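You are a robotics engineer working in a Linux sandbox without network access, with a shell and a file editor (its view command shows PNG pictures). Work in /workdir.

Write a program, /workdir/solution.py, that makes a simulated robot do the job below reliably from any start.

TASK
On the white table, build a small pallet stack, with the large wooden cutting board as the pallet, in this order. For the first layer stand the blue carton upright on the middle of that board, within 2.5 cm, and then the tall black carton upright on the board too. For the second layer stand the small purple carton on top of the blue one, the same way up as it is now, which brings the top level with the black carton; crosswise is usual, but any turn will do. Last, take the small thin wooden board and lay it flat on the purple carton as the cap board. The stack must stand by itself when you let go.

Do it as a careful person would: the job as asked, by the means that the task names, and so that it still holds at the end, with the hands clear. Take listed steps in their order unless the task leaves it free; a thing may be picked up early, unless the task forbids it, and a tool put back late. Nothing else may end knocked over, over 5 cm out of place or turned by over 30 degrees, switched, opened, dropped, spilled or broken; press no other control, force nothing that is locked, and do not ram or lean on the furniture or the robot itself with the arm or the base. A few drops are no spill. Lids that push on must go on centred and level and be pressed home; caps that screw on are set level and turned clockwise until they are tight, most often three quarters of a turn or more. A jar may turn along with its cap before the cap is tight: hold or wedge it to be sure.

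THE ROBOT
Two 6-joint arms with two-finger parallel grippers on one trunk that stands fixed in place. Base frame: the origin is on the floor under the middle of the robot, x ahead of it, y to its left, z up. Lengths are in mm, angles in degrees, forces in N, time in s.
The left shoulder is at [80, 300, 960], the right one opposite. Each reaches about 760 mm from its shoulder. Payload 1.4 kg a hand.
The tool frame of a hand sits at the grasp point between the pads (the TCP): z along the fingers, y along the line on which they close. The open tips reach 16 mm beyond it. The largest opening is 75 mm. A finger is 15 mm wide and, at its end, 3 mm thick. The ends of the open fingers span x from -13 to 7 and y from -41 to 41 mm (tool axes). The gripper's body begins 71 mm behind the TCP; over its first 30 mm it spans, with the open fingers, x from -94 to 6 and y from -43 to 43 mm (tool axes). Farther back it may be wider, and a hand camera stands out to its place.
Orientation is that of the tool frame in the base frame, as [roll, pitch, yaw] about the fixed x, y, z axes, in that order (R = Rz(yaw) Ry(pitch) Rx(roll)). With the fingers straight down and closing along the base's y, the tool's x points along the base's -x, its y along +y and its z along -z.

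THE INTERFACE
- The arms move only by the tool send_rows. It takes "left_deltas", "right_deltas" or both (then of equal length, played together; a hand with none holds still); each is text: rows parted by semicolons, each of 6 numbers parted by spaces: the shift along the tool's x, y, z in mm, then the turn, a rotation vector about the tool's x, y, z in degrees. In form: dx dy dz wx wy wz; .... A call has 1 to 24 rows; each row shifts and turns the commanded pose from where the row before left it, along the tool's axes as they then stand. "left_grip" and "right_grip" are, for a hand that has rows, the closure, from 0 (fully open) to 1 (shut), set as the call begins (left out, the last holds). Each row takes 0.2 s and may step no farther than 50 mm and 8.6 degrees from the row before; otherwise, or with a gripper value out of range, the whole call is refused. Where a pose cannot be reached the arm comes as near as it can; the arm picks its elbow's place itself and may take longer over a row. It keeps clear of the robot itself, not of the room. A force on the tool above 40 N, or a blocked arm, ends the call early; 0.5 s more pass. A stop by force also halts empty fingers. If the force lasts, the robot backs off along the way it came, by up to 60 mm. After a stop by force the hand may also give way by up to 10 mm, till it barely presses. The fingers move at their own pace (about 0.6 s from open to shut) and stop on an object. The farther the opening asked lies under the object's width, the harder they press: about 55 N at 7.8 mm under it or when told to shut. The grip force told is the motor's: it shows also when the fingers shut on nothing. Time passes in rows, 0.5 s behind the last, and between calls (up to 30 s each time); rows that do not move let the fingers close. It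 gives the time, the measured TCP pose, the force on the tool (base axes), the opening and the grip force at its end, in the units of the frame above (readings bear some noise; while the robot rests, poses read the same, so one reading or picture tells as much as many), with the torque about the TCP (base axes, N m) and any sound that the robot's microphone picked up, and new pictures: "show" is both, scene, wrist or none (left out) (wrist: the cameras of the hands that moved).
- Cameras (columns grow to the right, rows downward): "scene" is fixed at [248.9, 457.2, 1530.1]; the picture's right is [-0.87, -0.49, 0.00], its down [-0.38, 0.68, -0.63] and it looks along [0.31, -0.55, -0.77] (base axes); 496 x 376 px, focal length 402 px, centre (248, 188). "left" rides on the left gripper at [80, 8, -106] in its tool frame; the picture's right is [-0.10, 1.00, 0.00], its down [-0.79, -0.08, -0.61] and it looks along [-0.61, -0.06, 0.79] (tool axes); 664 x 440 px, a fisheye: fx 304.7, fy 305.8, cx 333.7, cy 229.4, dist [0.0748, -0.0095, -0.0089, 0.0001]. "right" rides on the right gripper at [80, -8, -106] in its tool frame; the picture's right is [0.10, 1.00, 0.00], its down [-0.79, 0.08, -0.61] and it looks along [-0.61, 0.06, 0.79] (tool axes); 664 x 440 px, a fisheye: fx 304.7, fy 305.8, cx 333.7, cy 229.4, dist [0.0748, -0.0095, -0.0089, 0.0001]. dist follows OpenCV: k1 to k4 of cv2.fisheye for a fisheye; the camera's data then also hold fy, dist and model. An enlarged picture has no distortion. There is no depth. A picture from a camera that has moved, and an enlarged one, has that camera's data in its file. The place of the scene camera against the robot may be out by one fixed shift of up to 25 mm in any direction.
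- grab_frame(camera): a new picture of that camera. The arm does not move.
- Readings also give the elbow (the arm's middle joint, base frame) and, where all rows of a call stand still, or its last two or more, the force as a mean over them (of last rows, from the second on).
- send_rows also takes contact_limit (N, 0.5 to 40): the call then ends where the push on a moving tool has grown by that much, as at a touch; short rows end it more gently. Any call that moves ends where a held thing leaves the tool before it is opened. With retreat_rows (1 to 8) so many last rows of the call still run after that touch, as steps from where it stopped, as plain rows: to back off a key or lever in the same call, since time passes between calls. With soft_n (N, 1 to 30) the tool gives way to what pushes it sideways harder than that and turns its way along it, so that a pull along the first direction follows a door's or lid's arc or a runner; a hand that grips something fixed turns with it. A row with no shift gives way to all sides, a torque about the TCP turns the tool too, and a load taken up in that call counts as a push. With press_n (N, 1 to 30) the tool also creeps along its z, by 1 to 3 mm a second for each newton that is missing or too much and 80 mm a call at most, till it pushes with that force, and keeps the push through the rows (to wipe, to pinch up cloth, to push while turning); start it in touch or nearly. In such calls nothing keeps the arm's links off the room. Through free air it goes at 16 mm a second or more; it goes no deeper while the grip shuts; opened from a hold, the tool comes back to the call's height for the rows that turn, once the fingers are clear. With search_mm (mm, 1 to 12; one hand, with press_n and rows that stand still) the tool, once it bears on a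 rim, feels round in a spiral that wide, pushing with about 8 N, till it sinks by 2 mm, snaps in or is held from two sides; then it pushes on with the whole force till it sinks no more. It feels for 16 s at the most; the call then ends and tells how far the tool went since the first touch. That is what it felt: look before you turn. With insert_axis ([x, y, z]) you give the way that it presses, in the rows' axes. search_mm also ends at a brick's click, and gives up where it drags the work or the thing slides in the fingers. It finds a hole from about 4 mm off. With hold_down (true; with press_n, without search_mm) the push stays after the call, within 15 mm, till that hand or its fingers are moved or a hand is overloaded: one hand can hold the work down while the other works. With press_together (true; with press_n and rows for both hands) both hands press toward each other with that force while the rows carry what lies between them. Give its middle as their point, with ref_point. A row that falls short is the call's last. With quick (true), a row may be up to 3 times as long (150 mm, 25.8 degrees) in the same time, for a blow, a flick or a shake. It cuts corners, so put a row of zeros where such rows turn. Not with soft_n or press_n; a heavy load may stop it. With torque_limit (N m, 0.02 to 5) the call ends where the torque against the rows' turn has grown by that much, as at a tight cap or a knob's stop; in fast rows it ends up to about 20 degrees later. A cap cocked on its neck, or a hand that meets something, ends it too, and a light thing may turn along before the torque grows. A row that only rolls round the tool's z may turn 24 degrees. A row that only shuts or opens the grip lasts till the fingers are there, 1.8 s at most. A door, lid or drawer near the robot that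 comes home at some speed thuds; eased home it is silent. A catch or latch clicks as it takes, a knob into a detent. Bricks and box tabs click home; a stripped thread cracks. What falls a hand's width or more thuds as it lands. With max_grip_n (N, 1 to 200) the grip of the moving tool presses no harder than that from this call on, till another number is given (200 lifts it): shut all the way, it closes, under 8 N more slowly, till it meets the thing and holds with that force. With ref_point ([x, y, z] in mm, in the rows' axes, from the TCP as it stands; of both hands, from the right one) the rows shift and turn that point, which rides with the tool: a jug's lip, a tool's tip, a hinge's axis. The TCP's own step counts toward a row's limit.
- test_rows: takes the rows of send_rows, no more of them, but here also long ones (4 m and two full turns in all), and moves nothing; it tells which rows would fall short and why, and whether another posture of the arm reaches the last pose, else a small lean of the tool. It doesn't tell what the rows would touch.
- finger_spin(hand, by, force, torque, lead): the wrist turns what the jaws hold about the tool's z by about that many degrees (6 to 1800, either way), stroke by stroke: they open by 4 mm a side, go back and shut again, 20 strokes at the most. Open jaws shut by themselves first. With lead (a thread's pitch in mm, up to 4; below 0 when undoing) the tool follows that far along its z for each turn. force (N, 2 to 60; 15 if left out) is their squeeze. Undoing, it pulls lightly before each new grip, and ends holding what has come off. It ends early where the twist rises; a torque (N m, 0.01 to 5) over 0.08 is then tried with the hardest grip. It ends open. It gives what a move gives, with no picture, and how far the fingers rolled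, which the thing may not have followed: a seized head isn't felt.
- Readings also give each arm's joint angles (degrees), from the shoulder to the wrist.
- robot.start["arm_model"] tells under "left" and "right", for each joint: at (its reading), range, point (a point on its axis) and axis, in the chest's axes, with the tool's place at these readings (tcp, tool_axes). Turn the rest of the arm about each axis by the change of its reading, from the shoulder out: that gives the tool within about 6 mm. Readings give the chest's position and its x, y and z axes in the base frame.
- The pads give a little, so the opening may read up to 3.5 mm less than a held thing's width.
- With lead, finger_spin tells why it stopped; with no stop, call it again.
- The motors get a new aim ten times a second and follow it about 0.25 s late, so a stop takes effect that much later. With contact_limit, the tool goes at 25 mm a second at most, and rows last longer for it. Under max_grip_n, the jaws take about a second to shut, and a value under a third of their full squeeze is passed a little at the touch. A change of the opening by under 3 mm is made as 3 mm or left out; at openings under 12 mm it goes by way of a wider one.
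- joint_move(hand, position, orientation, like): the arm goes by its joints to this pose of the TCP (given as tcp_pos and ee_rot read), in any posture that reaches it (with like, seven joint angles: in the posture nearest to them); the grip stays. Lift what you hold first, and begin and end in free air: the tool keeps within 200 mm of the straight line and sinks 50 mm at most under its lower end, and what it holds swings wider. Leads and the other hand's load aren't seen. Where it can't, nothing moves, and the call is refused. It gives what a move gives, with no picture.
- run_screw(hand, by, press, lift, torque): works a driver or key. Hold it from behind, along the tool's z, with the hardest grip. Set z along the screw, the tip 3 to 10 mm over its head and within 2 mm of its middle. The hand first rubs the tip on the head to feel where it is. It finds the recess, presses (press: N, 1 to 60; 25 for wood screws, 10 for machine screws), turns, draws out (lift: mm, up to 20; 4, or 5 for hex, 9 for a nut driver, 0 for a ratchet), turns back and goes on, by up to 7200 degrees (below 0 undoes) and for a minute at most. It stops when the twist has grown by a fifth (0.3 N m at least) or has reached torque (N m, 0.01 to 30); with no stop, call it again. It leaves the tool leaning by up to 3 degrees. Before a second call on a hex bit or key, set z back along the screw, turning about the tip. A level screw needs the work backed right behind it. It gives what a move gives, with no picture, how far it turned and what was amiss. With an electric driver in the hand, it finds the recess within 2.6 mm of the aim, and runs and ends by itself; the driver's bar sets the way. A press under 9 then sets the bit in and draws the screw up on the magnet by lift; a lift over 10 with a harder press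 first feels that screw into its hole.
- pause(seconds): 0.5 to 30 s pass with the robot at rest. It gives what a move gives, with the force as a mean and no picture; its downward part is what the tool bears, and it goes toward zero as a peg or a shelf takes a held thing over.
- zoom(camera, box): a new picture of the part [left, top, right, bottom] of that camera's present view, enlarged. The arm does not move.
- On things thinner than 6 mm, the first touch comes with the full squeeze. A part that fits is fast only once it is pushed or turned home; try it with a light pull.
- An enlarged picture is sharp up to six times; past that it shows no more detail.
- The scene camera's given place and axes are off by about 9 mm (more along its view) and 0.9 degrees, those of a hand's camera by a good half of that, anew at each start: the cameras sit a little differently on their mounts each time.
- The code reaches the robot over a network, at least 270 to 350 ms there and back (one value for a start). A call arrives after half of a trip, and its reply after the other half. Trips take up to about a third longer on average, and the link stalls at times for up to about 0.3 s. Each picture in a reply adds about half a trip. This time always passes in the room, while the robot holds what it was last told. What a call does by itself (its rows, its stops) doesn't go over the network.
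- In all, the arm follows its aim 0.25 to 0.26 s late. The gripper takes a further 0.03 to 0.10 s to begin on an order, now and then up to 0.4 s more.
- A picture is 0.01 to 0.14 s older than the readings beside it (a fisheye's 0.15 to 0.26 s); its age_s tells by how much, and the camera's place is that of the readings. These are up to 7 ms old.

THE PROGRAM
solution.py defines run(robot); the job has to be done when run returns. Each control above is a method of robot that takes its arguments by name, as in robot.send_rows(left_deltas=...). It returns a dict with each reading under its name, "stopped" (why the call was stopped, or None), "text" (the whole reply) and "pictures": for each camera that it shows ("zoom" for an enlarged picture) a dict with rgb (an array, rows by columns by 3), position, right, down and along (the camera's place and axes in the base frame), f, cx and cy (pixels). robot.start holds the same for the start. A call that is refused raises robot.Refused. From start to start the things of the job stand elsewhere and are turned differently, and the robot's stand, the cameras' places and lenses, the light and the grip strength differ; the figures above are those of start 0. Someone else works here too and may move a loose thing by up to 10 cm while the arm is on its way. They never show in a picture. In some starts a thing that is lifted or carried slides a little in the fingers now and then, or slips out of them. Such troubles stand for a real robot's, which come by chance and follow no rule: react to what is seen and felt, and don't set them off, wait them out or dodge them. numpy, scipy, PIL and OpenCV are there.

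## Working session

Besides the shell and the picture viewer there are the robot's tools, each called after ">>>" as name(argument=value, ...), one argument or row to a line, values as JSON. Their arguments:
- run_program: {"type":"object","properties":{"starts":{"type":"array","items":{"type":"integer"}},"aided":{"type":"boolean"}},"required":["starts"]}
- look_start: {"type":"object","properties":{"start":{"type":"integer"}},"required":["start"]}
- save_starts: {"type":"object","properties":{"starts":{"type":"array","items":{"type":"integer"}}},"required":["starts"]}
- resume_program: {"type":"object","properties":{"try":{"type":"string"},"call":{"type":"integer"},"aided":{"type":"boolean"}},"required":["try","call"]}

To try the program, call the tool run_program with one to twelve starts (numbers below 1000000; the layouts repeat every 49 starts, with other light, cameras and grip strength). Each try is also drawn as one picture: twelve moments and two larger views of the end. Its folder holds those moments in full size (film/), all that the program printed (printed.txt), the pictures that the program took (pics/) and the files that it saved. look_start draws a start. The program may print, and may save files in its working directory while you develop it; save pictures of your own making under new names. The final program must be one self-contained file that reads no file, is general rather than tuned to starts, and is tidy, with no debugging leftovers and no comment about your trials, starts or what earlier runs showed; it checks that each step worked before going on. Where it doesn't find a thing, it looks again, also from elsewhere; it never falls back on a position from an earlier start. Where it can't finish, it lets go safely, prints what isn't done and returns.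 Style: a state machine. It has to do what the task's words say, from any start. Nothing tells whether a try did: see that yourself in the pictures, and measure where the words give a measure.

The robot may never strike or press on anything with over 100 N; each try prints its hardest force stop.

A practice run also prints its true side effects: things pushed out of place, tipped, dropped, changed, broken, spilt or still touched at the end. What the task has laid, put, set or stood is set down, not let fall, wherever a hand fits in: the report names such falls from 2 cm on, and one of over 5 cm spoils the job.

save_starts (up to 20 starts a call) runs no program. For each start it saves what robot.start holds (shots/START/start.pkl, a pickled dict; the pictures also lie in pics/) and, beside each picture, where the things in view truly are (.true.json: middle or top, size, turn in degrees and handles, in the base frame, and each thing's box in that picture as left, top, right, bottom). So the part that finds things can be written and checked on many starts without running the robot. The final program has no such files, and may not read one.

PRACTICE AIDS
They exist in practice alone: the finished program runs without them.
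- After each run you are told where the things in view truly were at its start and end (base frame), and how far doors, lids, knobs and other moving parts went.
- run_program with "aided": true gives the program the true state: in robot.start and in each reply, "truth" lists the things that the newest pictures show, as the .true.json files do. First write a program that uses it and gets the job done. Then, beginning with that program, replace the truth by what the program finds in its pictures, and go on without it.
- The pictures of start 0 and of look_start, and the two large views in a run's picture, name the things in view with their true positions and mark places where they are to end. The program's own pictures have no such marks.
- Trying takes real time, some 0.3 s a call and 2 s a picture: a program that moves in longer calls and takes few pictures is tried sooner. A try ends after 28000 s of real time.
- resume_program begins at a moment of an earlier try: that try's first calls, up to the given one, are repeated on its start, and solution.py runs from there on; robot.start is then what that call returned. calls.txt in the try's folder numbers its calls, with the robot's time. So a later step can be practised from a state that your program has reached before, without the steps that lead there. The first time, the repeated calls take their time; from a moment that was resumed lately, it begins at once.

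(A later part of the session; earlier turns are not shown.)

```bash
cd /workdir; cat dev/p1_geometry.py dev/p2_robot.py
```

```text
import numpy as np
import cv2
from scipy.linalg import block_diag
from scipy.spatial import ConvexHull
from scipy.spatial.transform import Rotation

# ---------------------------------------------------------------- poses (4 x 4, mm and degrees)

UP = np.array([0.0, 0.0, 1.0])


def turn(axis, degrees):
    """Rotation about axis 0, 1 or 2; for an array of angles, one matrix each."""
    a = np.radians(degrees)
    i, j = (axis + 1) % 3, (axis + 2) % 3
    R = np.zeros(np.shape(a) + (3, 3))
    R[..., axis, axis] = 1
    R[..., i, i] = R[..., j, j] = np.cos(a)
    R[..., j, i] = np.sin(a)
    R[..., i, j] = -np.sin(a)
    return R


def pose(R=np.eye(3), p=(0, 0, 0)):
    T = np.zeros(np.broadcast_shapes(np.shape(R)[:-2], np.shape(p)[:-1]) + (4, 4))
    T[..., :3, :3], T[..., :3, 3], T[..., 3, 3] = R, p, 1
    return T


def inverse(T):
    R = np.swapaxes(T[..., :3, :3], -1, -2)
    return pose(R, -(R @ T[..., :3, 3:])[..., 0])


def carry(T, points):
    return points @ np.swapaxes(T[..., :3, :3], -1, -2) + T[..., None, :3, 3]


def shifted(T, d):
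    return pose(T[..., :3, :3], T[..., :3, 3] + d)


def nudged(T, twist):
    """T shifted by twist[:3] and turned about its own origin by twist[3:], in the outer axes."""
    return pose(Rotation.from_rotvec(twist[3:], degrees=True).as_matrix() @ T[:3, :3], T[:3, 3] + twist[:3])


def twist_between(A, B):
    """The twist that nudges A into B."""
    return np.r_[B[:3, 3] - A[:3, 3], Rotation.from_matrix(B[:3, :3] @ A[:3, :3].T).as_rotvec(degrees=True)]


def apart(A, B):
    """Distance and angle between two poses."""
    t = twist_between(A, B)
    return np.linalg.norm(t[:3]), np.linalg.norm(t[3:])


def yaw_of(T):
    return np.degrees(np.arctan2(T[1, 0] - T[0, 1], T[0, 0] + T[1, 1]))


def lean_of(T):
    return np.degrees(np.arccos(np.clip(T[2, 2], -1, 1)))


def unit(v):
    return v / np.maximum(np.linalg.norm(v, axis=-1, keepdims=True), 1e-9)


def grid(*axes):
    return np.stack(np.meshgrid(*axes, indexing="ij"), -1).reshape(-1, len(axes)).astype(float)


# ---------------------------------------------------------------- the shapes of things

class Solid:
    """A convex solid: its corners, its face planes, and its edges with the two faces at each."""

    def __init__(self, corners):
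        hull = ConvexHull(corners)
        self.corners = hull.points[hull.vertices]
        self.planes, face = np.unique(hull.equations.round(5) + 0.0, axis=0, return_inverse=True)
        edges = [(np.delete(tri, k), (face[i], face[j])) for i, tri in enumerate(hull.simplices)
                 for k, j in enumerate(hull.neighbors[i]) if face[i] < face[j]]
        self.edge_ends = hull.points[np.array([e[0] for e in edges])]
        self.edge_faces = np.array([e[1] for e in edges])
        self.half = np.abs(self.corners).max(0)
        self.roof, self.round = None, False

    def distance(self, x, y, z):
        """The signed distance of points from the box or cylinder round the solid, less the parts above its roof."""
        if self.round:
            x, y = np.hypot(x, y), 0 * y
        a, b, c = (np.abs(v) - float(h) for v, h in zip((x, y, z), self.half))
        d = np.sqrt(np.maximum(a, 0) ** 2 + np.maximum(b, 0) ** 2 + np.maximum(c, 0) ** 2) + np.minimum(np.maximum(np.maximum(a, b), c), 0)
        return d if self.roof is None else np.maximum(d, (z - self.half[2] + self.roof * np.abs(y)) / np.hypot(1, self.roof))

    def skin(self):
        """Points on the faces of that box, closer together on its edges."""
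        steps = [np.linspace(-h, h, 2 * int(h / 26 + 1) + 1) for h in self.half]
        fine = [np.linspace(-h, h, int(h / 5) + 2) for h in self.half]
        faces, edges = grid(*steps), grid(*fine)
        return np.r_[faces[(np.abs(faces) == self.half).sum(1) == 1], edges[(np.abs(edges) == self.half).sum(1) >= 2]]

    def outline(self, eye, step):
        """Points on the outline as seen from eye, about step radians apart, with their edges' directions."""
        facing = self.planes[:, :3] @ eye + self.planes[:, 3] > 0
        ends = self.edge_ends[facing[self.edge_faces[:, 0]] != facing[self.edge_faces[:, 1]]]
        points, directions = [np.zeros((0, 3))], [np.zeros((0, 3))]
        for a, b in ends:
            u, v = unit(a - eye), unit(b - eye)
            n = int(np.arccos(np.clip(u @ v, -1, 1)) / step + 0.4)
            t = (np.arange(n) + 0.5) / max(n, 1)
            wa, wb = (1 - t) / np.linalg.norm(a - eye), t / np.linalg.norm(b - eye)
            points.append((wa[:, None] * a + wb[:, None] * b) / (wa + wb)[:, None])
            d = unit(b - a)
            directions.append(np.tile(d * np.sign(np.cross(u, d) @ (self.corners.mean(0) - eye)), (n, 1)))
        return np.concatenate(points), np.concatenate(directions)

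    def entry(self, eye, rays):
        """Where eye + t * ray enters the solid (inf where it misses)."""
        speed = rays @ self.planes[:, :3].T
        speed[np.abs(speed) < 1e-9] = 1e-9
        t = -(self.planes[:, :3] @ eye + self.planes[:, 3]) / speed
        near = np.where(speed < 0, t, 0).max(1)
        return np.where(near < np.where(speed > 0, t, np.inf).min(1), near, np.inf)


def mirrored(points):
    """The points with their mirror images in x and in y."""
    return np.concatenate([np.array(points, float) * [i, j, 1] for i in (1, -1) for j in (1, -1)])


def block(x, y, z):
    return Solid(mirrored([(x / 2, y / 2, z / 2), (x / 2, y / 2, -z / 2)]))


def board(x, y, z, corner, bevel):
    return Solid(mirrored([(x / 2 - corner + (corner - inset) * np.cos(a), y / 2 - corner + (corner - inset) * np.sin(a), h)
                           for inset, h in ((bevel, z / 2), (0, z / 2 - bevel), (0, bevel - z / 2), (bevel, -z / 2))
                           for a in np.radians([0, 30, 60, 90])]))


def gabled(x, y, z, roof, bevel):
    solid = Solid(mirrored([(x / 2 - along, w, h) for along, inset in ((0, bevel), (bevel, 0)) for w, h in
                            ((y / 2 - inset, -z / 2 + inset + 0.8), (y / 2 - inset, z / 2 - roof - inset / 2), (0, z / 2 - inset))]))
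    solid.half, solid.roof = np.array([x, y, z]) / 2, 2 * roof / y
    return solid


def cylinder(diameter, bottom, top):
    solid = Solid([turn(2, angle) @ (diameter / 2, 0, h) for angle in range(0, 360, 15) for h in (bottom, top)])
    solid.round = True
    return solid


SHAPES = {
    "table": block(500, 700, 1),
    "pallet": board(280, 200, 14, 12, 1.5),
    "blue": block(90, 50, 130),
    "black": gabled(70, 60, 205, 18.5, 2.0),
    "purple": block(100, 40, 70),
    "cap": block(190, 132, 10),
    "tin": cylinder(84, -60, 60),
}
from p1_geometry import *  #DEV


# ---------------------------------------------------------------- the arms

SIDES = {"left": 1.0, "right": -1.0}
UPPER_ARM, FOREARM, WRIST_LINK, ELBOW_BEND = 264.0, 252.25, 74.0, 13.76
WRIST = np.array([-44.0, 0.0, -166.3])          # where the last two axes cross, in the tool frame
JOINT_LOW = np.array([-100.0, -88.0, ELBOW_BEND, -88.0, 8.0, -118.0])
JOINT_HIGH = np.array([100.0, 118.0, 165.0, 88.0, 172.0, 118.0])
FINGERS_DOWN = np.diag([-1.0, 1.0, -1.0])
FULL_OPENING = 75.0


def other(side):
    return "left" if side == "right" else "right"


def shoulder_axis(side):
    return np.array([60.0, 300.0 * SIDES[side], 960.0])


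def tool_axes(heading, tilt, roll=0.0):
    """Fingers down, then rolled, tilted forward and headed."""
    return turn(2, heading) @ turn(1, -np.asarray(tilt, float)) @ turn(2, roll) @ FINGERS_DOWN


def skeleton(side, q):
    """For joint angles q (..., 6): the tool pose, and shoulder, elbow, wrist joint, wrist and wrist motor."""
    s = SIDES[side]
    swing = turn(2, -s * q[..., 0])
    pitch = q[..., 1] + q[..., 2] + q[..., 3]
    points = [shoulder_axis(side) + 20 * swing[..., 0]]
    for length, angle in ((UPPER_ARM, q[..., 1]), (FOREARM, q[..., 1] + q[..., 2] - ELBOW_BEND), (WRIST_LINK, pitch)):
        points.append(points[-1] + length * (swing @ turn(1, angle))[..., 2])
    link = swing @ turn(1, pitch - 180)
    R = link @ turn(0, s * (q[..., 4] - 90)) @ turn(2, s * q[..., 5]) @ FINGERS_DOWN
    return pose(R, points[-1] - R @ WRIST), np.stack(points + [points[-1] + 65 * link[..., 0]], -2)


def joints_for(side, T):
    """Joint angles for tool poses T; NaN where the wrist is out of reach."""
    s = SIDES[side]
    W = T[..., :3, 3] + T[..., :3, :3] @ WRIST - shoulder_axis(side)
    heading = np.degrees(np.arctan2(W[..., 1], W[..., 0]))
    M = turn(2, -heading) @ T[..., :3, :3] @ FINGERS_DOWN
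    pitch = np.arctan2(M[..., 0, 2], M[..., 2, 2]) + np.pi
    r = np.hypot(W[..., 0], W[..., 1]) - 20 - WRIST_LINK * np.sin(pitch)
    h = W[..., 2] - WRIST_LINK * np.cos(pitch)
    k = (r * r + h * h - UPPER_ARM ** 2 - FOREARM ** 2) / (2 * UPPER_ARM * FOREARM)
    bend = np.arccos(np.where(np.abs(k) <= 1, k, np.nan))
    lift = np.degrees(np.arctan2(r, h) - np.arctan2(FOREARM * np.sin(bend), UPPER_ARM + FOREARM * k))
    elbow = np.degrees(bend) + ELBOW_BEND
    return np.stack([-s * heading, lift, elbow, np.degrees(pitch) - lift - elbow,
                     90 + s * np.degrees(np.arcsin(np.clip(-M[..., 1, 2], -1, 1))),
                     s * np.degrees(np.arctan2(M[..., 1, 0], M[..., 1, 1]))], -1)


def joint_room(q):
    """Degrees left to the nearest joint limit; a nearly straight elbow counts less."""
    room = np.minimum((q - JOINT_LOW) * [1, 1, 0.35, 1, 1, 1], JOINT_HIGH - q).min(-1)
    return np.nan_to_num(room, nan=-99.0)


def arm_balls(points):
    """The arm's links, from the points of skeleton(), as balls: centres and radii."""
    links = ((0, 1, 8, 42), (1, 2, 8, 42), (2, 3, 3, 38), (3, 4, 3, 42))
    centres = [points[..., a, None, :] + (points[..., b, None, :] - points[..., a, None, :]) * np.linspace(0, 1, n)[:, None]
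               for a, b, n, _ in links]
    return np.concatenate(centres, -2), np.concatenate([np.full(n, r) for _, _, n, r in links])


def finger_points(opening, s):
    """Points on one finger's inner and outer face (tool frame)."""
    rows = ((16, -7, 3), (5, -16, 5), (-6, -26, 6), (-17, -37, 8), (-27, -47, 12), (-37, -60, 17),
            (-46, -76, 21), (-54, -95, 25), (-71, -95, 25))
    return np.array([(x, s * (opening / 2 + y), z) for z, back, thick in rows for y in (0, thick)
                     for x in np.linspace(back, 7, int((7 - back) / 15) + 2)])


def hand_balls(opening):
    """The gripper with its camera as balls (tool frame): the fingers' skin first, then the rest."""
    fingers = np.concatenate([finger_points(opening, s) for s in (1, -1)])
    rest = [(*p, 13) for p in grid(np.linspace(-82, -6, 5), np.linspace(-33, 33, 5), [-77])]
    rest += [(-44, 0, z, 31) for z in (-105, -130, -155, -180)] + [(-82, 0, -102, 18)]
    rest += [(x, 0, -121, 12) for x in np.linspace(-5, 67, 7)] + [(84, 0, -118, 22)]
    balls = np.concatenate([np.c_[fingers, np.zeros(len(fingers))], rest])
    return balls[:, :3], balls[:, 3]


def hand_solids(opening):
    """The gripper as convex solids (tool frame), for what it hides from a camera."""
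    fingers = [finger_points(opening, s) for s in (1, -1)]
    parts = [f[keep] for f in fingers for keep in (f[:, 2] >= -17, (f[:, 2] <= -17) & (f[:, 0] >= -61), f[:, 2] <= -37)]
    parts += [grid((-95, 7), (-46, 46), (-63, -92)), grid((-74, -14), (-30, 30), (-92, -200))]
    return [Solid(p) for p in parts]


class OpenJaws:
    """The outline that the open gripper shows its own camera (tool frame)."""

    OUTER = [(7, 1.5, 16), (7, 2.9, 10), (7, 4.2, 2), (7, 5.8, -8), (7, 8.9, -18), (7, 13.3, -28), (7, 17.4, -38),
             (7, 20.8, -46), (7, 22.8, -52)]
    INNER = [(-49.6, 2.9, -28), (-38.1, 1.7, -18), (-28.8, 1.1, -8), (-19.7, 0.4, 2), (-12.5, 0.4, 10), (-7, 0.3, 16)]

    def __init__(self, side):
        lines = [((np.array(line) + [0, FULL_OPENING / 2, 0]) * [1, s, 1])[::s] for line in (self.OUTER, self.INNER) for s in (1, -1)]
        for z, ys in ((-63.5, np.linspace(4, 21, 4)), (-73.4, -np.linspace(7, 21, 4))):
            lines.append(grid([7], np.sort(SIDES[side] * ys), [z]))
        a, b = np.concatenate([line[:-1] for line in lines]), np.concatenate([line[1:] for line in lines])
        self.points = np.concatenate([a + t * (b - a) for t in (0.17, 0.5, 0.83)])
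        self.directions = np.tile(unit(b - a), (3, 1))

    def outline(self, eye, step):
        return self.points, self.directions


# What the cameras go by: the tin's red label, and else the whole shapes.
LOOKS = {**SHAPES, "tin": cylinder(83, -57, 36), **{side: OpenJaws(side) for side in SIDES}}
```

```bash
cd /workdir; cat dev/p3_vision.py
```

```text
from p2_robot import *  #DEV


# ---------------------------------------------------------------- cameras and colours

COLOUR = {"table": "white", "pallet": "wood", "cap": "wood", "tin": "red", "blue": "blue", "purple": "purple", "black": "black",
          "left": "black", "right": "black"}
CARTONS = ("blue", "black", "purple")
TABLE_TOP = 760.0


class Frame:
    """A pose under estimation: in the base frame or on a parent, with its prior and that prior's spread."""

    def __init__(self, T, parent=None):
        self.T, self.parent = T, parent
        self.expect(np.zeros(6))

    def expect(self, spread, T=None):
        self.T = self.T if T is None else T
        spread = np.array(spread, float)
        self.prior, self.covariance = self.T, spread if spread.ndim == 2 else np.diag(np.maximum(spread, 1e-3) ** 2)
        return self

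    def world(self):
        return self.T if self.parent is None else self.parent.world() @ self.T

    def lineage(self):
        return [self] + (self.parent.lineage() if self.parent else [])

    def motion(self, X):
        """How world points X riding on this frame move with its twist: (n, 3, 6)."""
        A = np.eye(3) if self.parent is None else self.parent.world()[:3, :3]
        spin = np.radians(np.cross(A.T[None], (X - self.world()[:3, 3])[:, None])).transpose(0, 2, 1)
        return np.concatenate([np.broadcast_to(A, spin.shape), spin], 2)


def camera_pose(picture):
    R = np.stack([picture["right"], picture["down"], picture["along"]], 1)
    return pose(Rotation.from_matrix(R).as_matrix(), picture["position"])


def above(x, level, softness):
    return 0.5 + 0.5 * np.tanh((x - level) / (2 * softness))


def pick(image, uv):
    """The image's values at the pixel places uv (..., 2), interpolated."""
    flat = np.asarray(uv, np.float32).reshape(-1, 2)
    padded = np.resize(flat, (-(-max(len(flat), 1) // 1024), 1024, 2))
    values = cv2.remap(image, padded, None, cv2.INTER_LINEAR, borderMode=cv2.BORDER_REPLICATE)
    return values.reshape((-1,) + image.shape[2:])[:len(flat)].reshape(uv.shape[:-1] + image.shape[2:])


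class View:
    """One picture, with the frame of its camera."""

    def __init__(self, picture, camera):
        self.camera = camera
        self.rgb = cv2.GaussianBlur(np.asarray(picture["rgb"], np.float32), (0, 0), 0.7)
        self.focal = np.array([picture["f"], picture.get("fy", picture["f"])], float)
        self.centre = np.array([picture["cx"], picture["cy"]], float)
        self.size = np.array(self.rgb.shape[1::-1])
        self.angles = self.radii = None
        if picture.get("model") == "fisheye":
            self.angles = np.linspace(0, 1.45, 300)
            self.radii = self.angles * np.polyval(np.r_[picture["dist"][::-1], 1], self.angles ** 2)
        self.robot_depth = np.full(self.rgb.shape[:2], 1e5, np.float32)
        self.colours = {}

    def eye(self):
        return self.camera.world()[:3, 3]

    def pixels(self, C):
        """Pixel places of points in the camera's axes; far outside the picture for those it can't see."""
        if self.angles is None:
            scale = 1 / np.maximum(C[..., 2], 1e-3)
        else:
            r = np.maximum(np.hypot(C[..., 0], C[..., 1]), 1e-6)
            scale = np.interp(np.arctan2(r, C[..., 2]), self.angles, self.radii, right=50.0) / r
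        return np.clip(C[..., :2] * scale[..., None] * self.focal + self.centre, -2e4, 2e4)

    def project(self, X):
        T = self.camera.world()
        return self.pixels((X - T[:3, 3]) @ T[:3, :3])

    def rays(self, uv):
        """Unit rays (base frame) through pixel places."""
        m = (uv - self.centre) / self.focal
        r = np.maximum(np.linalg.norm(m, axis=-1, keepdims=True), 1e-9)
        angle = np.arctan(r) if self.angles is None else np.interp(r, self.radii, self.angles)
        return np.concatenate([m / r * np.sin(angle), np.cos(angle)], -1) @ self.camera.world()[:3, :3].T

    def inside(self, uv, margin=3):
        ok = ((uv > margin) & (uv < self.size - 1 - margin)).all(-1)
        if self.angles is not None:
            ok &= np.linalg.norm((uv - self.centre) / self.focal, axis=-1) < 1.1
        return ok

    def sparse_pixels(self, step):
        return grid(np.arange(step / 2, self.size[1], step), np.arange(step / 2, self.size[0], step))[:, ::-1]

    def tint(self):
        """The camera's colour cast, from where the white table is expected."""
        uv = self.sparse_pixels(4)
        rays, eye = self.rays(uv), self.eye()
        hit = eye + rays * ((TABLE_TOP - eye[2]) / np.minimum(rays[:, 2:], -1e-6))
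        zone = (np.abs(hit[:, 0] - 600) < 250) & (np.abs(hit[:, 1] + 50) < 380)
        c = pick(self.rgb, uv[zone])
        c = c[c[:, 2] > 0.7 * np.percentile(c[:, 2], 80)] + 1
        unclipped = c[c.max(1) < 250]
        c = unclipped if len(unclipped) > 40 else c
        cool = c[:, 2] / c[:, 0]
        return np.median((c / c[:, 2:])[cool >= np.percentile(cool, 30)], 0)

    def balance(self, tint):
        """Maps of how well each pixel fits each colour."""
        white = tint * max(np.percentile((self.rgb / tint).min(2), 92), 110)
        L = np.log((self.rgb / white.astype(np.float32)) + 0.03)
        red, blue, light = L[..., 0] - L[..., 1], L[..., 2] - L[..., 1], L[..., 1]
        grey = 1 - above(np.hypot(red, blue), 0.2, 0.03)
        self.colours = {
            "blue": above(blue - red, 0.33, 0.05) * above(-red, 0.04, 0.03),
            "purple": above(red + blue, 0.28, 0.05) * above(np.minimum(red, blue), 0.05, 0.025),
            "red": above(red, 0.58, 0.07),
            "wood": above(red - blue, 0.28, 0.035) * above(light, -1.35, 0.1) * above(-red, -0.42, 0.04) * above(-blue, 0.1, 0.03),
            "black": above(-light, 0.95, 0.12) * np.maximum(grey, above(-light, 2.2, 0.1)),
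            "dark": above(-light, 0.55, 0.1) * above(blue - red, -0.3, 0.04),
            "white": np.clip(1 + light / 0.6, 0, 1) * grey}
        return self

    def mask_robot(self, solids, balls):
        """Note how far off the robot is in each pixel: solids are (Solid, pose) pairs, balls (centres, radii)."""
        uv = self.sparse_pixels(4)
        rays, eye = self.rays(uv), self.eye()
        depth = np.full(len(uv), 1e5)
        for solid, T in solids:
            depth = np.minimum(depth, solid.entry(carry(inverse(T), eye[None])[0], rays @ T[:3, :3]))
        for centre, radius in zip(*balls):
            along = rays @ (centre - eye)
            hit = (along > 0) & (np.sum((centre - eye) ** 2) - along ** 2 < radius ** 2)
            depth[hit] = np.minimum(depth[hit], along[hit] - radius)
        coarse = depth.reshape(-1, len(np.arange(2, self.size[0], 4))).astype(np.float32)
        self.robot_depth = cv2.resize(cv2.erode(coarse, np.ones((3, 3))), tuple(self.size), interpolation=cv2.INTER_NEAREST)
        return self

    def clear(self, name, X, uv, things):
        """Which of these points of a thing are in plain sight, and not in front of something of the same colour."""
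        eye = self.eye()
        distance = np.linalg.norm(X - eye, axis=-1)
        ok = self.inside(uv) & (pick(self.robot_depth, uv.round()) > (1e4 if name == "black" else distance))
        for n, frame in things.items():
            if n not in (name, "table") and ok.any():
                T = frame.world()
                entry = SHAPES[n].entry(carry(inverse(T), eye[None])[0], (X[ok] - eye) @ T[:3, :3])
                ok[ok] = entry > (1e3 if COLOUR[n] == COLOUR[name] else 0.99)
        return ok

    def outline(self, name, T, spacing):
        """Points on the outline of a thing at pose T, about spacing pixels apart, and the way outward at each."""
        P, D = LOOKS[name].outline(carry(inverse(T), self.eye()[None])[0], spacing / self.focal[0])
        X = carry(T, P)
        return X, unit(np.cross(D @ T[:3, :3].T, X - self.eye()))


# ---------------------------------------------------------------- fitting shapes to pictures

def find_edges(view, name, things, reach):
    """Along a thing's expected outline: the points, their pixel normals, how far off its edge lies, and how surely."""
    X, out = view.outline(name, things[name].world(), 10 if name == "table" else 5)
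    uv = view.project(X)
    normal = unit(view.project(X + 0.1 * out) - uv)
    slack = min(reach, 3) * out * np.linalg.norm(X - view.eye(), axis=1, keepdims=True) / view.focal[0]
    ok = view.clear(name, X + slack, view.project(X + slack), things) & view.clear(name, X - slack, view.project(X - slack), things)
    X, uv, normal = X[ok], uv[ok], normal[ok]
    if not len(X):
        return X, normal, np.zeros(0), np.zeros(0)
    steps = np.arange(-reach - 4, reach + 5.0)
    lines = (uv[:, None, None] + steps[:, None, None] * normal[:, None, None]
             + np.array([-1.5, 0, 1.5])[:, None] * (normal @ [[0, 1], [-1, 0]])[:, None, None])
    n = 2 * reach + 1

    def beside(colour, way):
        member = pick(view.colours[colour], lines).mean(2)
        return sum(member[:, 4 + way * k:4 + way * k + n] for k in (2, 3, 4)) / 3

    colour = pick(view.rgb, lines).mean(2)
    slope = np.linalg.norm(colour[:, 2:] - colour[:, :-2], axis=2)
    sharp = np.maximum(slope[:, 3:-3] - 0.5 * (slope[:, 1:-5] + slope[:, 5:-1]), 0)         # the rims of shadows are soft
    likely = np.clip((beside(COLOUR[name], -1) - beside(COLOUR[name], 1) - 0.2) / 0.3, 0, 1)
    if name in CARTONS:
        likely = np.maximum(likely, 0.6 * beside("dark", -1) * (1 - (name != "black") * beside(COLOUR[name], 1)))
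    weight = likely * np.clip((sharp - 2) / 7, 0, 1) * view.inside(lines[:, 4:-4, 1])
    best = (weight * sharp ** 0.5 * np.exp(-0.5 * (steps[4:-4] / reach) ** 2)).argmax(1)
    rows = np.arange(len(X))
    a, b, c = (slope[rows, best + 3 + k] for k in (-1, 0, 1))
    return X, normal, steps[best + 4] + np.clip(0.5 * (a - c) / np.minimum(a - 2 * b + c, -1e-3), -0.7, 0.7), weight[rows, best]


def pixel_gradient(view, X, normal):
    """How far each point moves along its pixel normal for a millimetre along each base axis."""
    return np.einsum("nkp,np->nk", view.project(X[:, None] + 0.1 * np.eye(3)) - view.project(X)[:, None], normal) / 0.1


def fit(views, things, free, reaches=(12, 8, 5, 3, 3), names=None):
    """Move the free frames so that the things' outlines meet the edges in the views. Gives each one's information."""
    column = {frame: 6 * i for i, frame in enumerate(free)}
    stiffness = block_diag(*[np.linalg.inv(f.covariance) for f in free])
    for reach in reaches:
        blocks, offsets, weights = [np.zeros((0, len(stiffness)))], [np.zeros(0)], [np.zeros(0)]
        for view in views:
            for name in names or things:
                X, normal, offset, weight = find_edges(view, name, things, reach)
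                gradient = pixel_gradient(view, X, normal)
                J = np.zeros((len(X), len(stiffness)))
                for frames, sign in ((things[name].lineage(), 1), (view.camera.lineage(), -1)):
                    for frame in frames:
                        if frame in column:
                            J[:, column[frame]:column[frame] + 6] += sign * np.einsum("nk,nkj->nj", gradient, frame.motion(X))
                blocks.append(J)
                offsets.append(offset)
                weights.append(weight * (0.4 if name == "table" else 1))
        J, offset, weight = np.concatenate(blocks), np.concatenate(offsets), np.concatenate(weights)
        pull = stiffness @ np.concatenate([twist_between(f.T, f.prior) for f in free])
        step = np.zeros(len(stiffness))
        for scale in (0.8, 0.5, 0.35, 0.3):
            w = weight / (1 + ((offset - J @ step) / (scale * reach)) ** 2) ** 2 / (0.4 * reach) ** 2
            H = J.T @ (J * w[:, None]) + stiffness
            step = np.linalg.solve(H, J.T @ (w * offset) + pull)
        for frame, i in column.items():
            frame.T = nudged(frame.T, step[i:i + 6])
    return {frame: H[i:i + 6, i:i + 6] for frame, i in column.items()}


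def agreement(views, name, things):
    """How many outline points of a thing should show in the views, and at how many an edge is really there."""
    edges = [find_edges(view, name, things, 4) for view in views]
    return sum(len(e[0]) for e in edges), sum(np.sum(e[3] * (np.abs(e[2]) < 1.8)) for e in edges)


# ---------------------------------------------------------------- coarse search

def probes(view, name, T, spacing, width):
    """Points on a thing's outline, with the step (width mm, or 3 pixels at least) to just outside it."""
    distance = np.linalg.norm(T[:3, 3] - view.eye())
    X, out = view.outline(name, T, spacing * view.focal[0] / distance)
    depth = np.linalg.norm(X - view.eye(), axis=1, keepdims=True)
    return X, out * np.maximum(width, 3 * depth / view.focal[0])


def evidence(view, name, inner, outer, valid):
    """For pairs of pixel places: up to 1 where the thing's colour ends between them, below 0 where it is missing."""
    member = view.colours[COLOUR[name]]
    within, beyond = pick(member, inner), pick(member, outer)
    return (within * (1 - beyond) - 0.6 * (1 - within)) * (valid & view.inside(inner) & view.inside(outer))


def scan(views, name, things, T, shifts, width):
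    """The evidence for a thing at pose T under each of the shifts."""
    total = np.zeros(len(shifts))
    for view in views:
        X, out = probes(view, name, T, 14, width)
        if len(X):
            X = X + shifts[:, None]
            inner = view.project(X - out)
            valid = view.clear(name, X - out, inner, things)
            total += evidence(view, name, inner, view.project(X + out), valid).sum(1)
    return total


def shows(views, name, centre, radius):
    """Whether any view has the thing's colour near this place."""
    X = centre + grid(*[np.linspace(-radius, radius, 7)] * 2, [-20, 0, 20])
    return any((pick(v.colours[COLOUR[name]], v.project(X)) * v.inside(v.project(X)) > 0.5).sum() >= 2 for v in views)


def search(views, name, things, starts):
    """The pose with the best evidence for a thing within 50 mm of any of these; None if there is hardly any."""
    coarse = grid(*[np.arange(-43.75, 50, 12.5)] * 2, [0])
    found = []
    for T in starts:
        scores = scan(views, name, {}, T, coarse, 9)
        found.append((scores.max(), shifted(T, coarse[scores.argmax()])))
    fine = grid(*[np.arange(-12, 13, 4)] * 2, [0])
    best = (3, None)
    for _, T in sorted(found, key=lambda f: -f[0])[:10]:
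        for angle in (0, -7, 7):
            turned = nudged(T, np.array([0, 0, 0, 0, 0, angle]))
            scores = scan(views, name, things, turned, fine, 5)
            best = max(best, (scores.max(), shifted(turned, fine[scores.argmax()])), key=lambda f: f[0])
    return best[1]


def realign(view, things, frame, degrees):
    """Turn the frame that carries the view's camera, by up to so many degrees, till the things match the picture."""
    centre, limit = np.zeros(3), degrees
    for width in (10, 5):
        turns = centre + grid(*[np.linspace(-limit, limit, 9)] * 3)
        R = Rotation.from_rotvec(turns, degrees=True).as_matrix()
        pivot = frame.world()[:3, 3]
        cameras = inverse(pose(R, pivot - R @ pivot) @ view.camera.world())
        total = -2.0 * np.sum(turns ** 2, 1) / degrees ** 2
        for name, thing in things.items():
            X, out = probes(view, name, thing.world(), 40 if name == "table" else 14, width)
            keep = view.inside(view.project(X), -40)
            if keep.any() and frame not in thing.lineage():
                X, out = X[keep], out[keep]
                inner, outer = view.pixels(carry(cameras, X - out)), view.pixels(carry(cameras, X + out))
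                valid = view.clear(name, X, view.project(X), things) & (pick(view.robot_depth, inner.round()) > 1e4)
                total += evidence(view, name, inner, outer, valid).sum(1)
        centre, limit = turns[total.argmax()], limit / 3
    frame.T = nudged(frame.T, np.r_[0, 0, 0, centre])


def calibrate_mount(views, side, mount):
    """Where a hand's camera really sits, from how its open fingers show in these views."""
    jaws = {side: Frame(np.eye(4))}
    camera = Frame(mount).expect([5, 4, 5, 0.3, 0.3, 0.3])
    shifts = grid(*[np.arange(-13.5, 14, 1.5)] * 3)
    total = -0.02 * np.sum(shifts ** 2, 1)
    for view in views:
        view.camera = camera
        X, out = view.outline(side, np.eye(4), 5)
        X = X - shifts[:, None]
        total += evidence(view, side, view.project(X - 1.5 * out), view.project(X + 1.5 * out), True).sum(1)
    camera.T = shifted(camera.T, shifts[total.argmax()])
    fit(views, jaws, [camera], (8, 5, 4, 3))
    return camera.T
```

```bash
cd /workdir; cat dev/p4_arm.py
```

```text
from p3_vision import *  #DEV


# ---------------------------------------------------------------- moving an arm

STILL = "0 0 0 0 0 0"


class Stopped(Exception):
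    """The robot ended a move early."""


class Arm:
    """One arm: what it was told, what it reads, and how its true pose differs from the reading."""

    # The errors: joint offsets, a twist of the arm's base, one of its tool, and one there that changes with posture.
    SPREAD = np.repeat([0.6, 2.4, 8.0, 0.7, 0.85, 0.25, 1.9, 0.25], 3)
    DRAG = np.array([0.14, 0.4, 0.33, 0.27, 0.27, 0.2])      # how far friction holds each joint behind its command
    GIVE = np.array([0.0, 0.41, 0.46, 2.9, 3.1, 3.1])        # and how far each gives, in degrees for a N m

    def __init__(self, side, reply):
        self.side = side
        self.read(reply)
        self.restart()
        self.weight, self.load_middle = 0.0, np.zeros((1, 3))
        self.errors, self.covariance, self.seen_at = np.zeros(24), np.diag(self.SPREAD ** 2), self.q
        self.mount = inverse(self.reading) @ camera_pose(reply["pictures"][side])
        self.tint = None

    def read(self, reply):
        R = Rotation.from_euler("xyz", reply[self.side + "_ee_rot"], degrees=True).as_matrix()
        self.reading = pose(R, reply[self.side + "_tcp_pos"])
        self.q = joints_for(self.side, self.reading)
        if np.isnan(self.q).any():
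            self.q = np.delete(np.array(reply[self.side + "_joint angles"], float), 2)
        self.opening = float(reply[self.side + "_opening"])

    def restart(self):
        """Count rows from the present pose."""
        self.command, self.due, self.way, self.surplus = self.reading, None, np.zeros(6), np.zeros(6)

    def bear(self, weight, middle=(0, 0, 0)):
        """From now on, make up for this weight (N) at this point of the tool frame."""
        self.weight, self.load_middle = weight, np.array([middle], float)
        self.due, self.surplus = None, np.zeros(6)

    def sag(self, q):
        heights = carry(skeleton(self.side, q + np.eye(7, 6))[0], self.load_middle)[:, 0, 2]
        return self.GIVE * self.weight * np.degrees(heights[:6] - heights[6]) / 1000

    def corrections(self, errors):
        pivot = pose(p=shoulder_axis(self.side))
        return nudged(pivot, errors[6:12]) @ inverse(pivot), nudged(np.eye(4), errors[12:18] + errors[18:])

    def place(self, q, errors=None):
        """The true tool pose and points of the arm at the joint readings q."""
        errors = self.errors if errors is None else errors
        base, tool = self.corrections(errors)
        T, points = skeleton(self.side, q + errors[:6])
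        return base @ T @ tool, carry(base, points)

    def hand(self):
        return self.place(self.q)[0]

    def joints(self, T):
        """The joint readings that truly put the tool at T."""
        base, tool = self.corrections(self.errors)
        return joints_for(self.side, inverse(base) @ T @ inverse(tool)) - self.errors[:6]

    def sensitivity(self, q):
        T = self.place(q)[0]
        return np.stack([twist_between(T, self.place(q, self.errors + 0.01 * e)[0]) for e in np.eye(24)], 1) / 0.01

    def fade(self, q):
        """Forget the posture's share of the error, the more the farther the arm has gone since it was last seen."""
        keep = np.r_[np.ones(18), np.full(6, np.exp(-0.005 - np.linalg.norm(q - self.seen_at) / 40))]
        self.errors = self.errors * keep
        self.covariance = self.covariance * np.outer(keep, keep) + np.diag((1 - keep ** 2) * self.SPREAD ** 2)
        self.seen_at = q

    def expected_frame(self):
        """The hand's frame, as far as it is known before a picture is fitted."""
        self.fade(self.q)
        H = self.sensitivity(self.q)
        return Frame(self.hand()).expect(H @ self.covariance @ H.T)

    def learn(self, q, frame, information):
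        """Take in what a fit found for the hand's frame at the joint readings q."""
        self.fade(q)
        stiffness = np.linalg.inv(frame.covariance)
        seen = information - stiffness
        start, gain = self.errors, np.linalg.inv(self.covariance)
        for _ in range(2):
            H = self.sensitivity(q)
            miss = twist_between(self.place(q)[0], frame.T) + H @ (self.errors - start)
            self.covariance = np.linalg.inv(gain + H.T @ seen @ H)
            self.errors = start + self.covariance @ H.T @ (seen @ miss + stiffness @ twist_between(frame.prior, frame.T))

    def rows(self, path):
        """The rows along a joint path. Each joint is led by its drag, its sag, and by what it has lately trailed beyond these."""
        if self.due is not None:
            self.surplus = np.clip(self.surplus + 0.85 * (self.due - self.q), -2, 2)
        last, lines, self.due = self.q, [], path[-1]
        for q in path:
            moving = np.abs(q - last) > 0.22
            self.way, last = np.where(moving, np.sign(q - last), self.way), np.where(moving, q, last)
            told = np.clip(q + self.DRAG * self.way + self.sag(q) + self.surplus, JOINT_LOW + 0.5, JOINT_HIGH - 0.5)
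            start, T = self.command, skeleton(self.side, told)[0]
            count = int(np.max(np.divide(apart(start, T), (48, 8.2)))) + 1
            for share in np.arange(1, count + 1) / count:
                before, self.command = self.command, nudged(start, share * twist_between(start, T))
                lines.append(" ".join("%.3f" % v for v in twist_between(np.eye(4), inverse(before) @ self.command)))
        return lines


def paced(side, path, speed):
    """A dense joint path as calls of rows that begin and end gently; speed is the most mm in a row."""
    T = skeleton(side, path)[0]
    turns = Rotation.from_matrix(np.swapaxes(T[:-1, :3, :3], 1, 2) @ T[1:, :3, :3]).magnitude()
    steps = np.max([np.linalg.norm(np.diff(T[:, :3, 3], axis=0), axis=1), 5.5 * np.degrees(turns),
                    4.5 * np.abs(np.diff(path, axis=0)).max(1)], 0)
    along = np.r_[0, np.cumsum(steps + 1e-6)]
    count = int(along[-1] / speed * np.pi / 2) + 2
    calls = -(-count // 20)
    ease = 0.5 - 0.5 * np.cos(np.linspace(0, np.pi, -(-count // calls) + 1)[1:])
    return [np.stack([np.interp((k + ease) * along[-1] / calls, along, joint) for joint in path.T], 1) for k in range(calls)]


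class Body:
    """The robot, with both its arms."""

    def __init__(self, robot):
        self.robot = robot
        self.arms = {side: Arm(side, robot.start) for side in SIDES}

    def send(self, **arguments):
        reply = self.robot.send_rows(**arguments)
        for arm in self.arms.values():
            arm.read(reply)
            if reply["stopped"] and arguments.get(arm.side + "_deltas", STILL) != STILL:
                arm.restart()
        if reply["stopped"]:
            raise Stopped(reply["stopped"])
        return reply

    def follow(self, arm, path, speed):
        """Move along a dense joint path. The joints are soft, so one that falls behind has met something."""
        for call in paced(arm.side, path, speed):
            rows = arm.rows(call)
            for first in range(0, len(rows), 24):
                self.send(**{arm.side + "_deltas": ";".join(rows[first:first + 24])})
            distance, angle = apart(arm.hand(), arm.place(call[-1])[0])
            NOTE(arm, call, distance, angle)  #DEV
            if distance > 25 or angle > 5:
                arm.bear(arm.weight, arm.load_middle[0])
                raise Stopped("the %s hand is held back" % arm.side)

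    def line(self, arm, T, speed):
        """Move the tool straight to T."""
        start = arm.hand()
        way = twist_between(start, T)
        path = arm.joints(np.array([nudged(start, t * way) for t in np.linspace(0, 1, 15)]))
        if joint_room(path[1:]).min() < -1:
            raise Stopped("out of reach")
        self.follow(arm, np.r_[[arm.q], path[1:]], speed)

    def settle(self, arm, T, tolerance=2.0, tries=4):
        """Correct what the soft joints have left over. Gives how far the tool still is from T."""
        for _ in range(tries):
            distance, angle = apart(arm.hand(), T)
            if distance < tolerance and angle < 0.5 * tolerance:
                break
            self.line(arm, T, 10)
        return apart(arm.hand(), T)[0]

    def grip(self, arm, opening, force=200):
        self.send(**{arm.side + "_deltas": ";".join([STILL] * 4), arm.side + "_grip": 1 - opening / FULL_OPENING, "max_grip_n": force})


NOTE = lambda *a: None  #DEV
```

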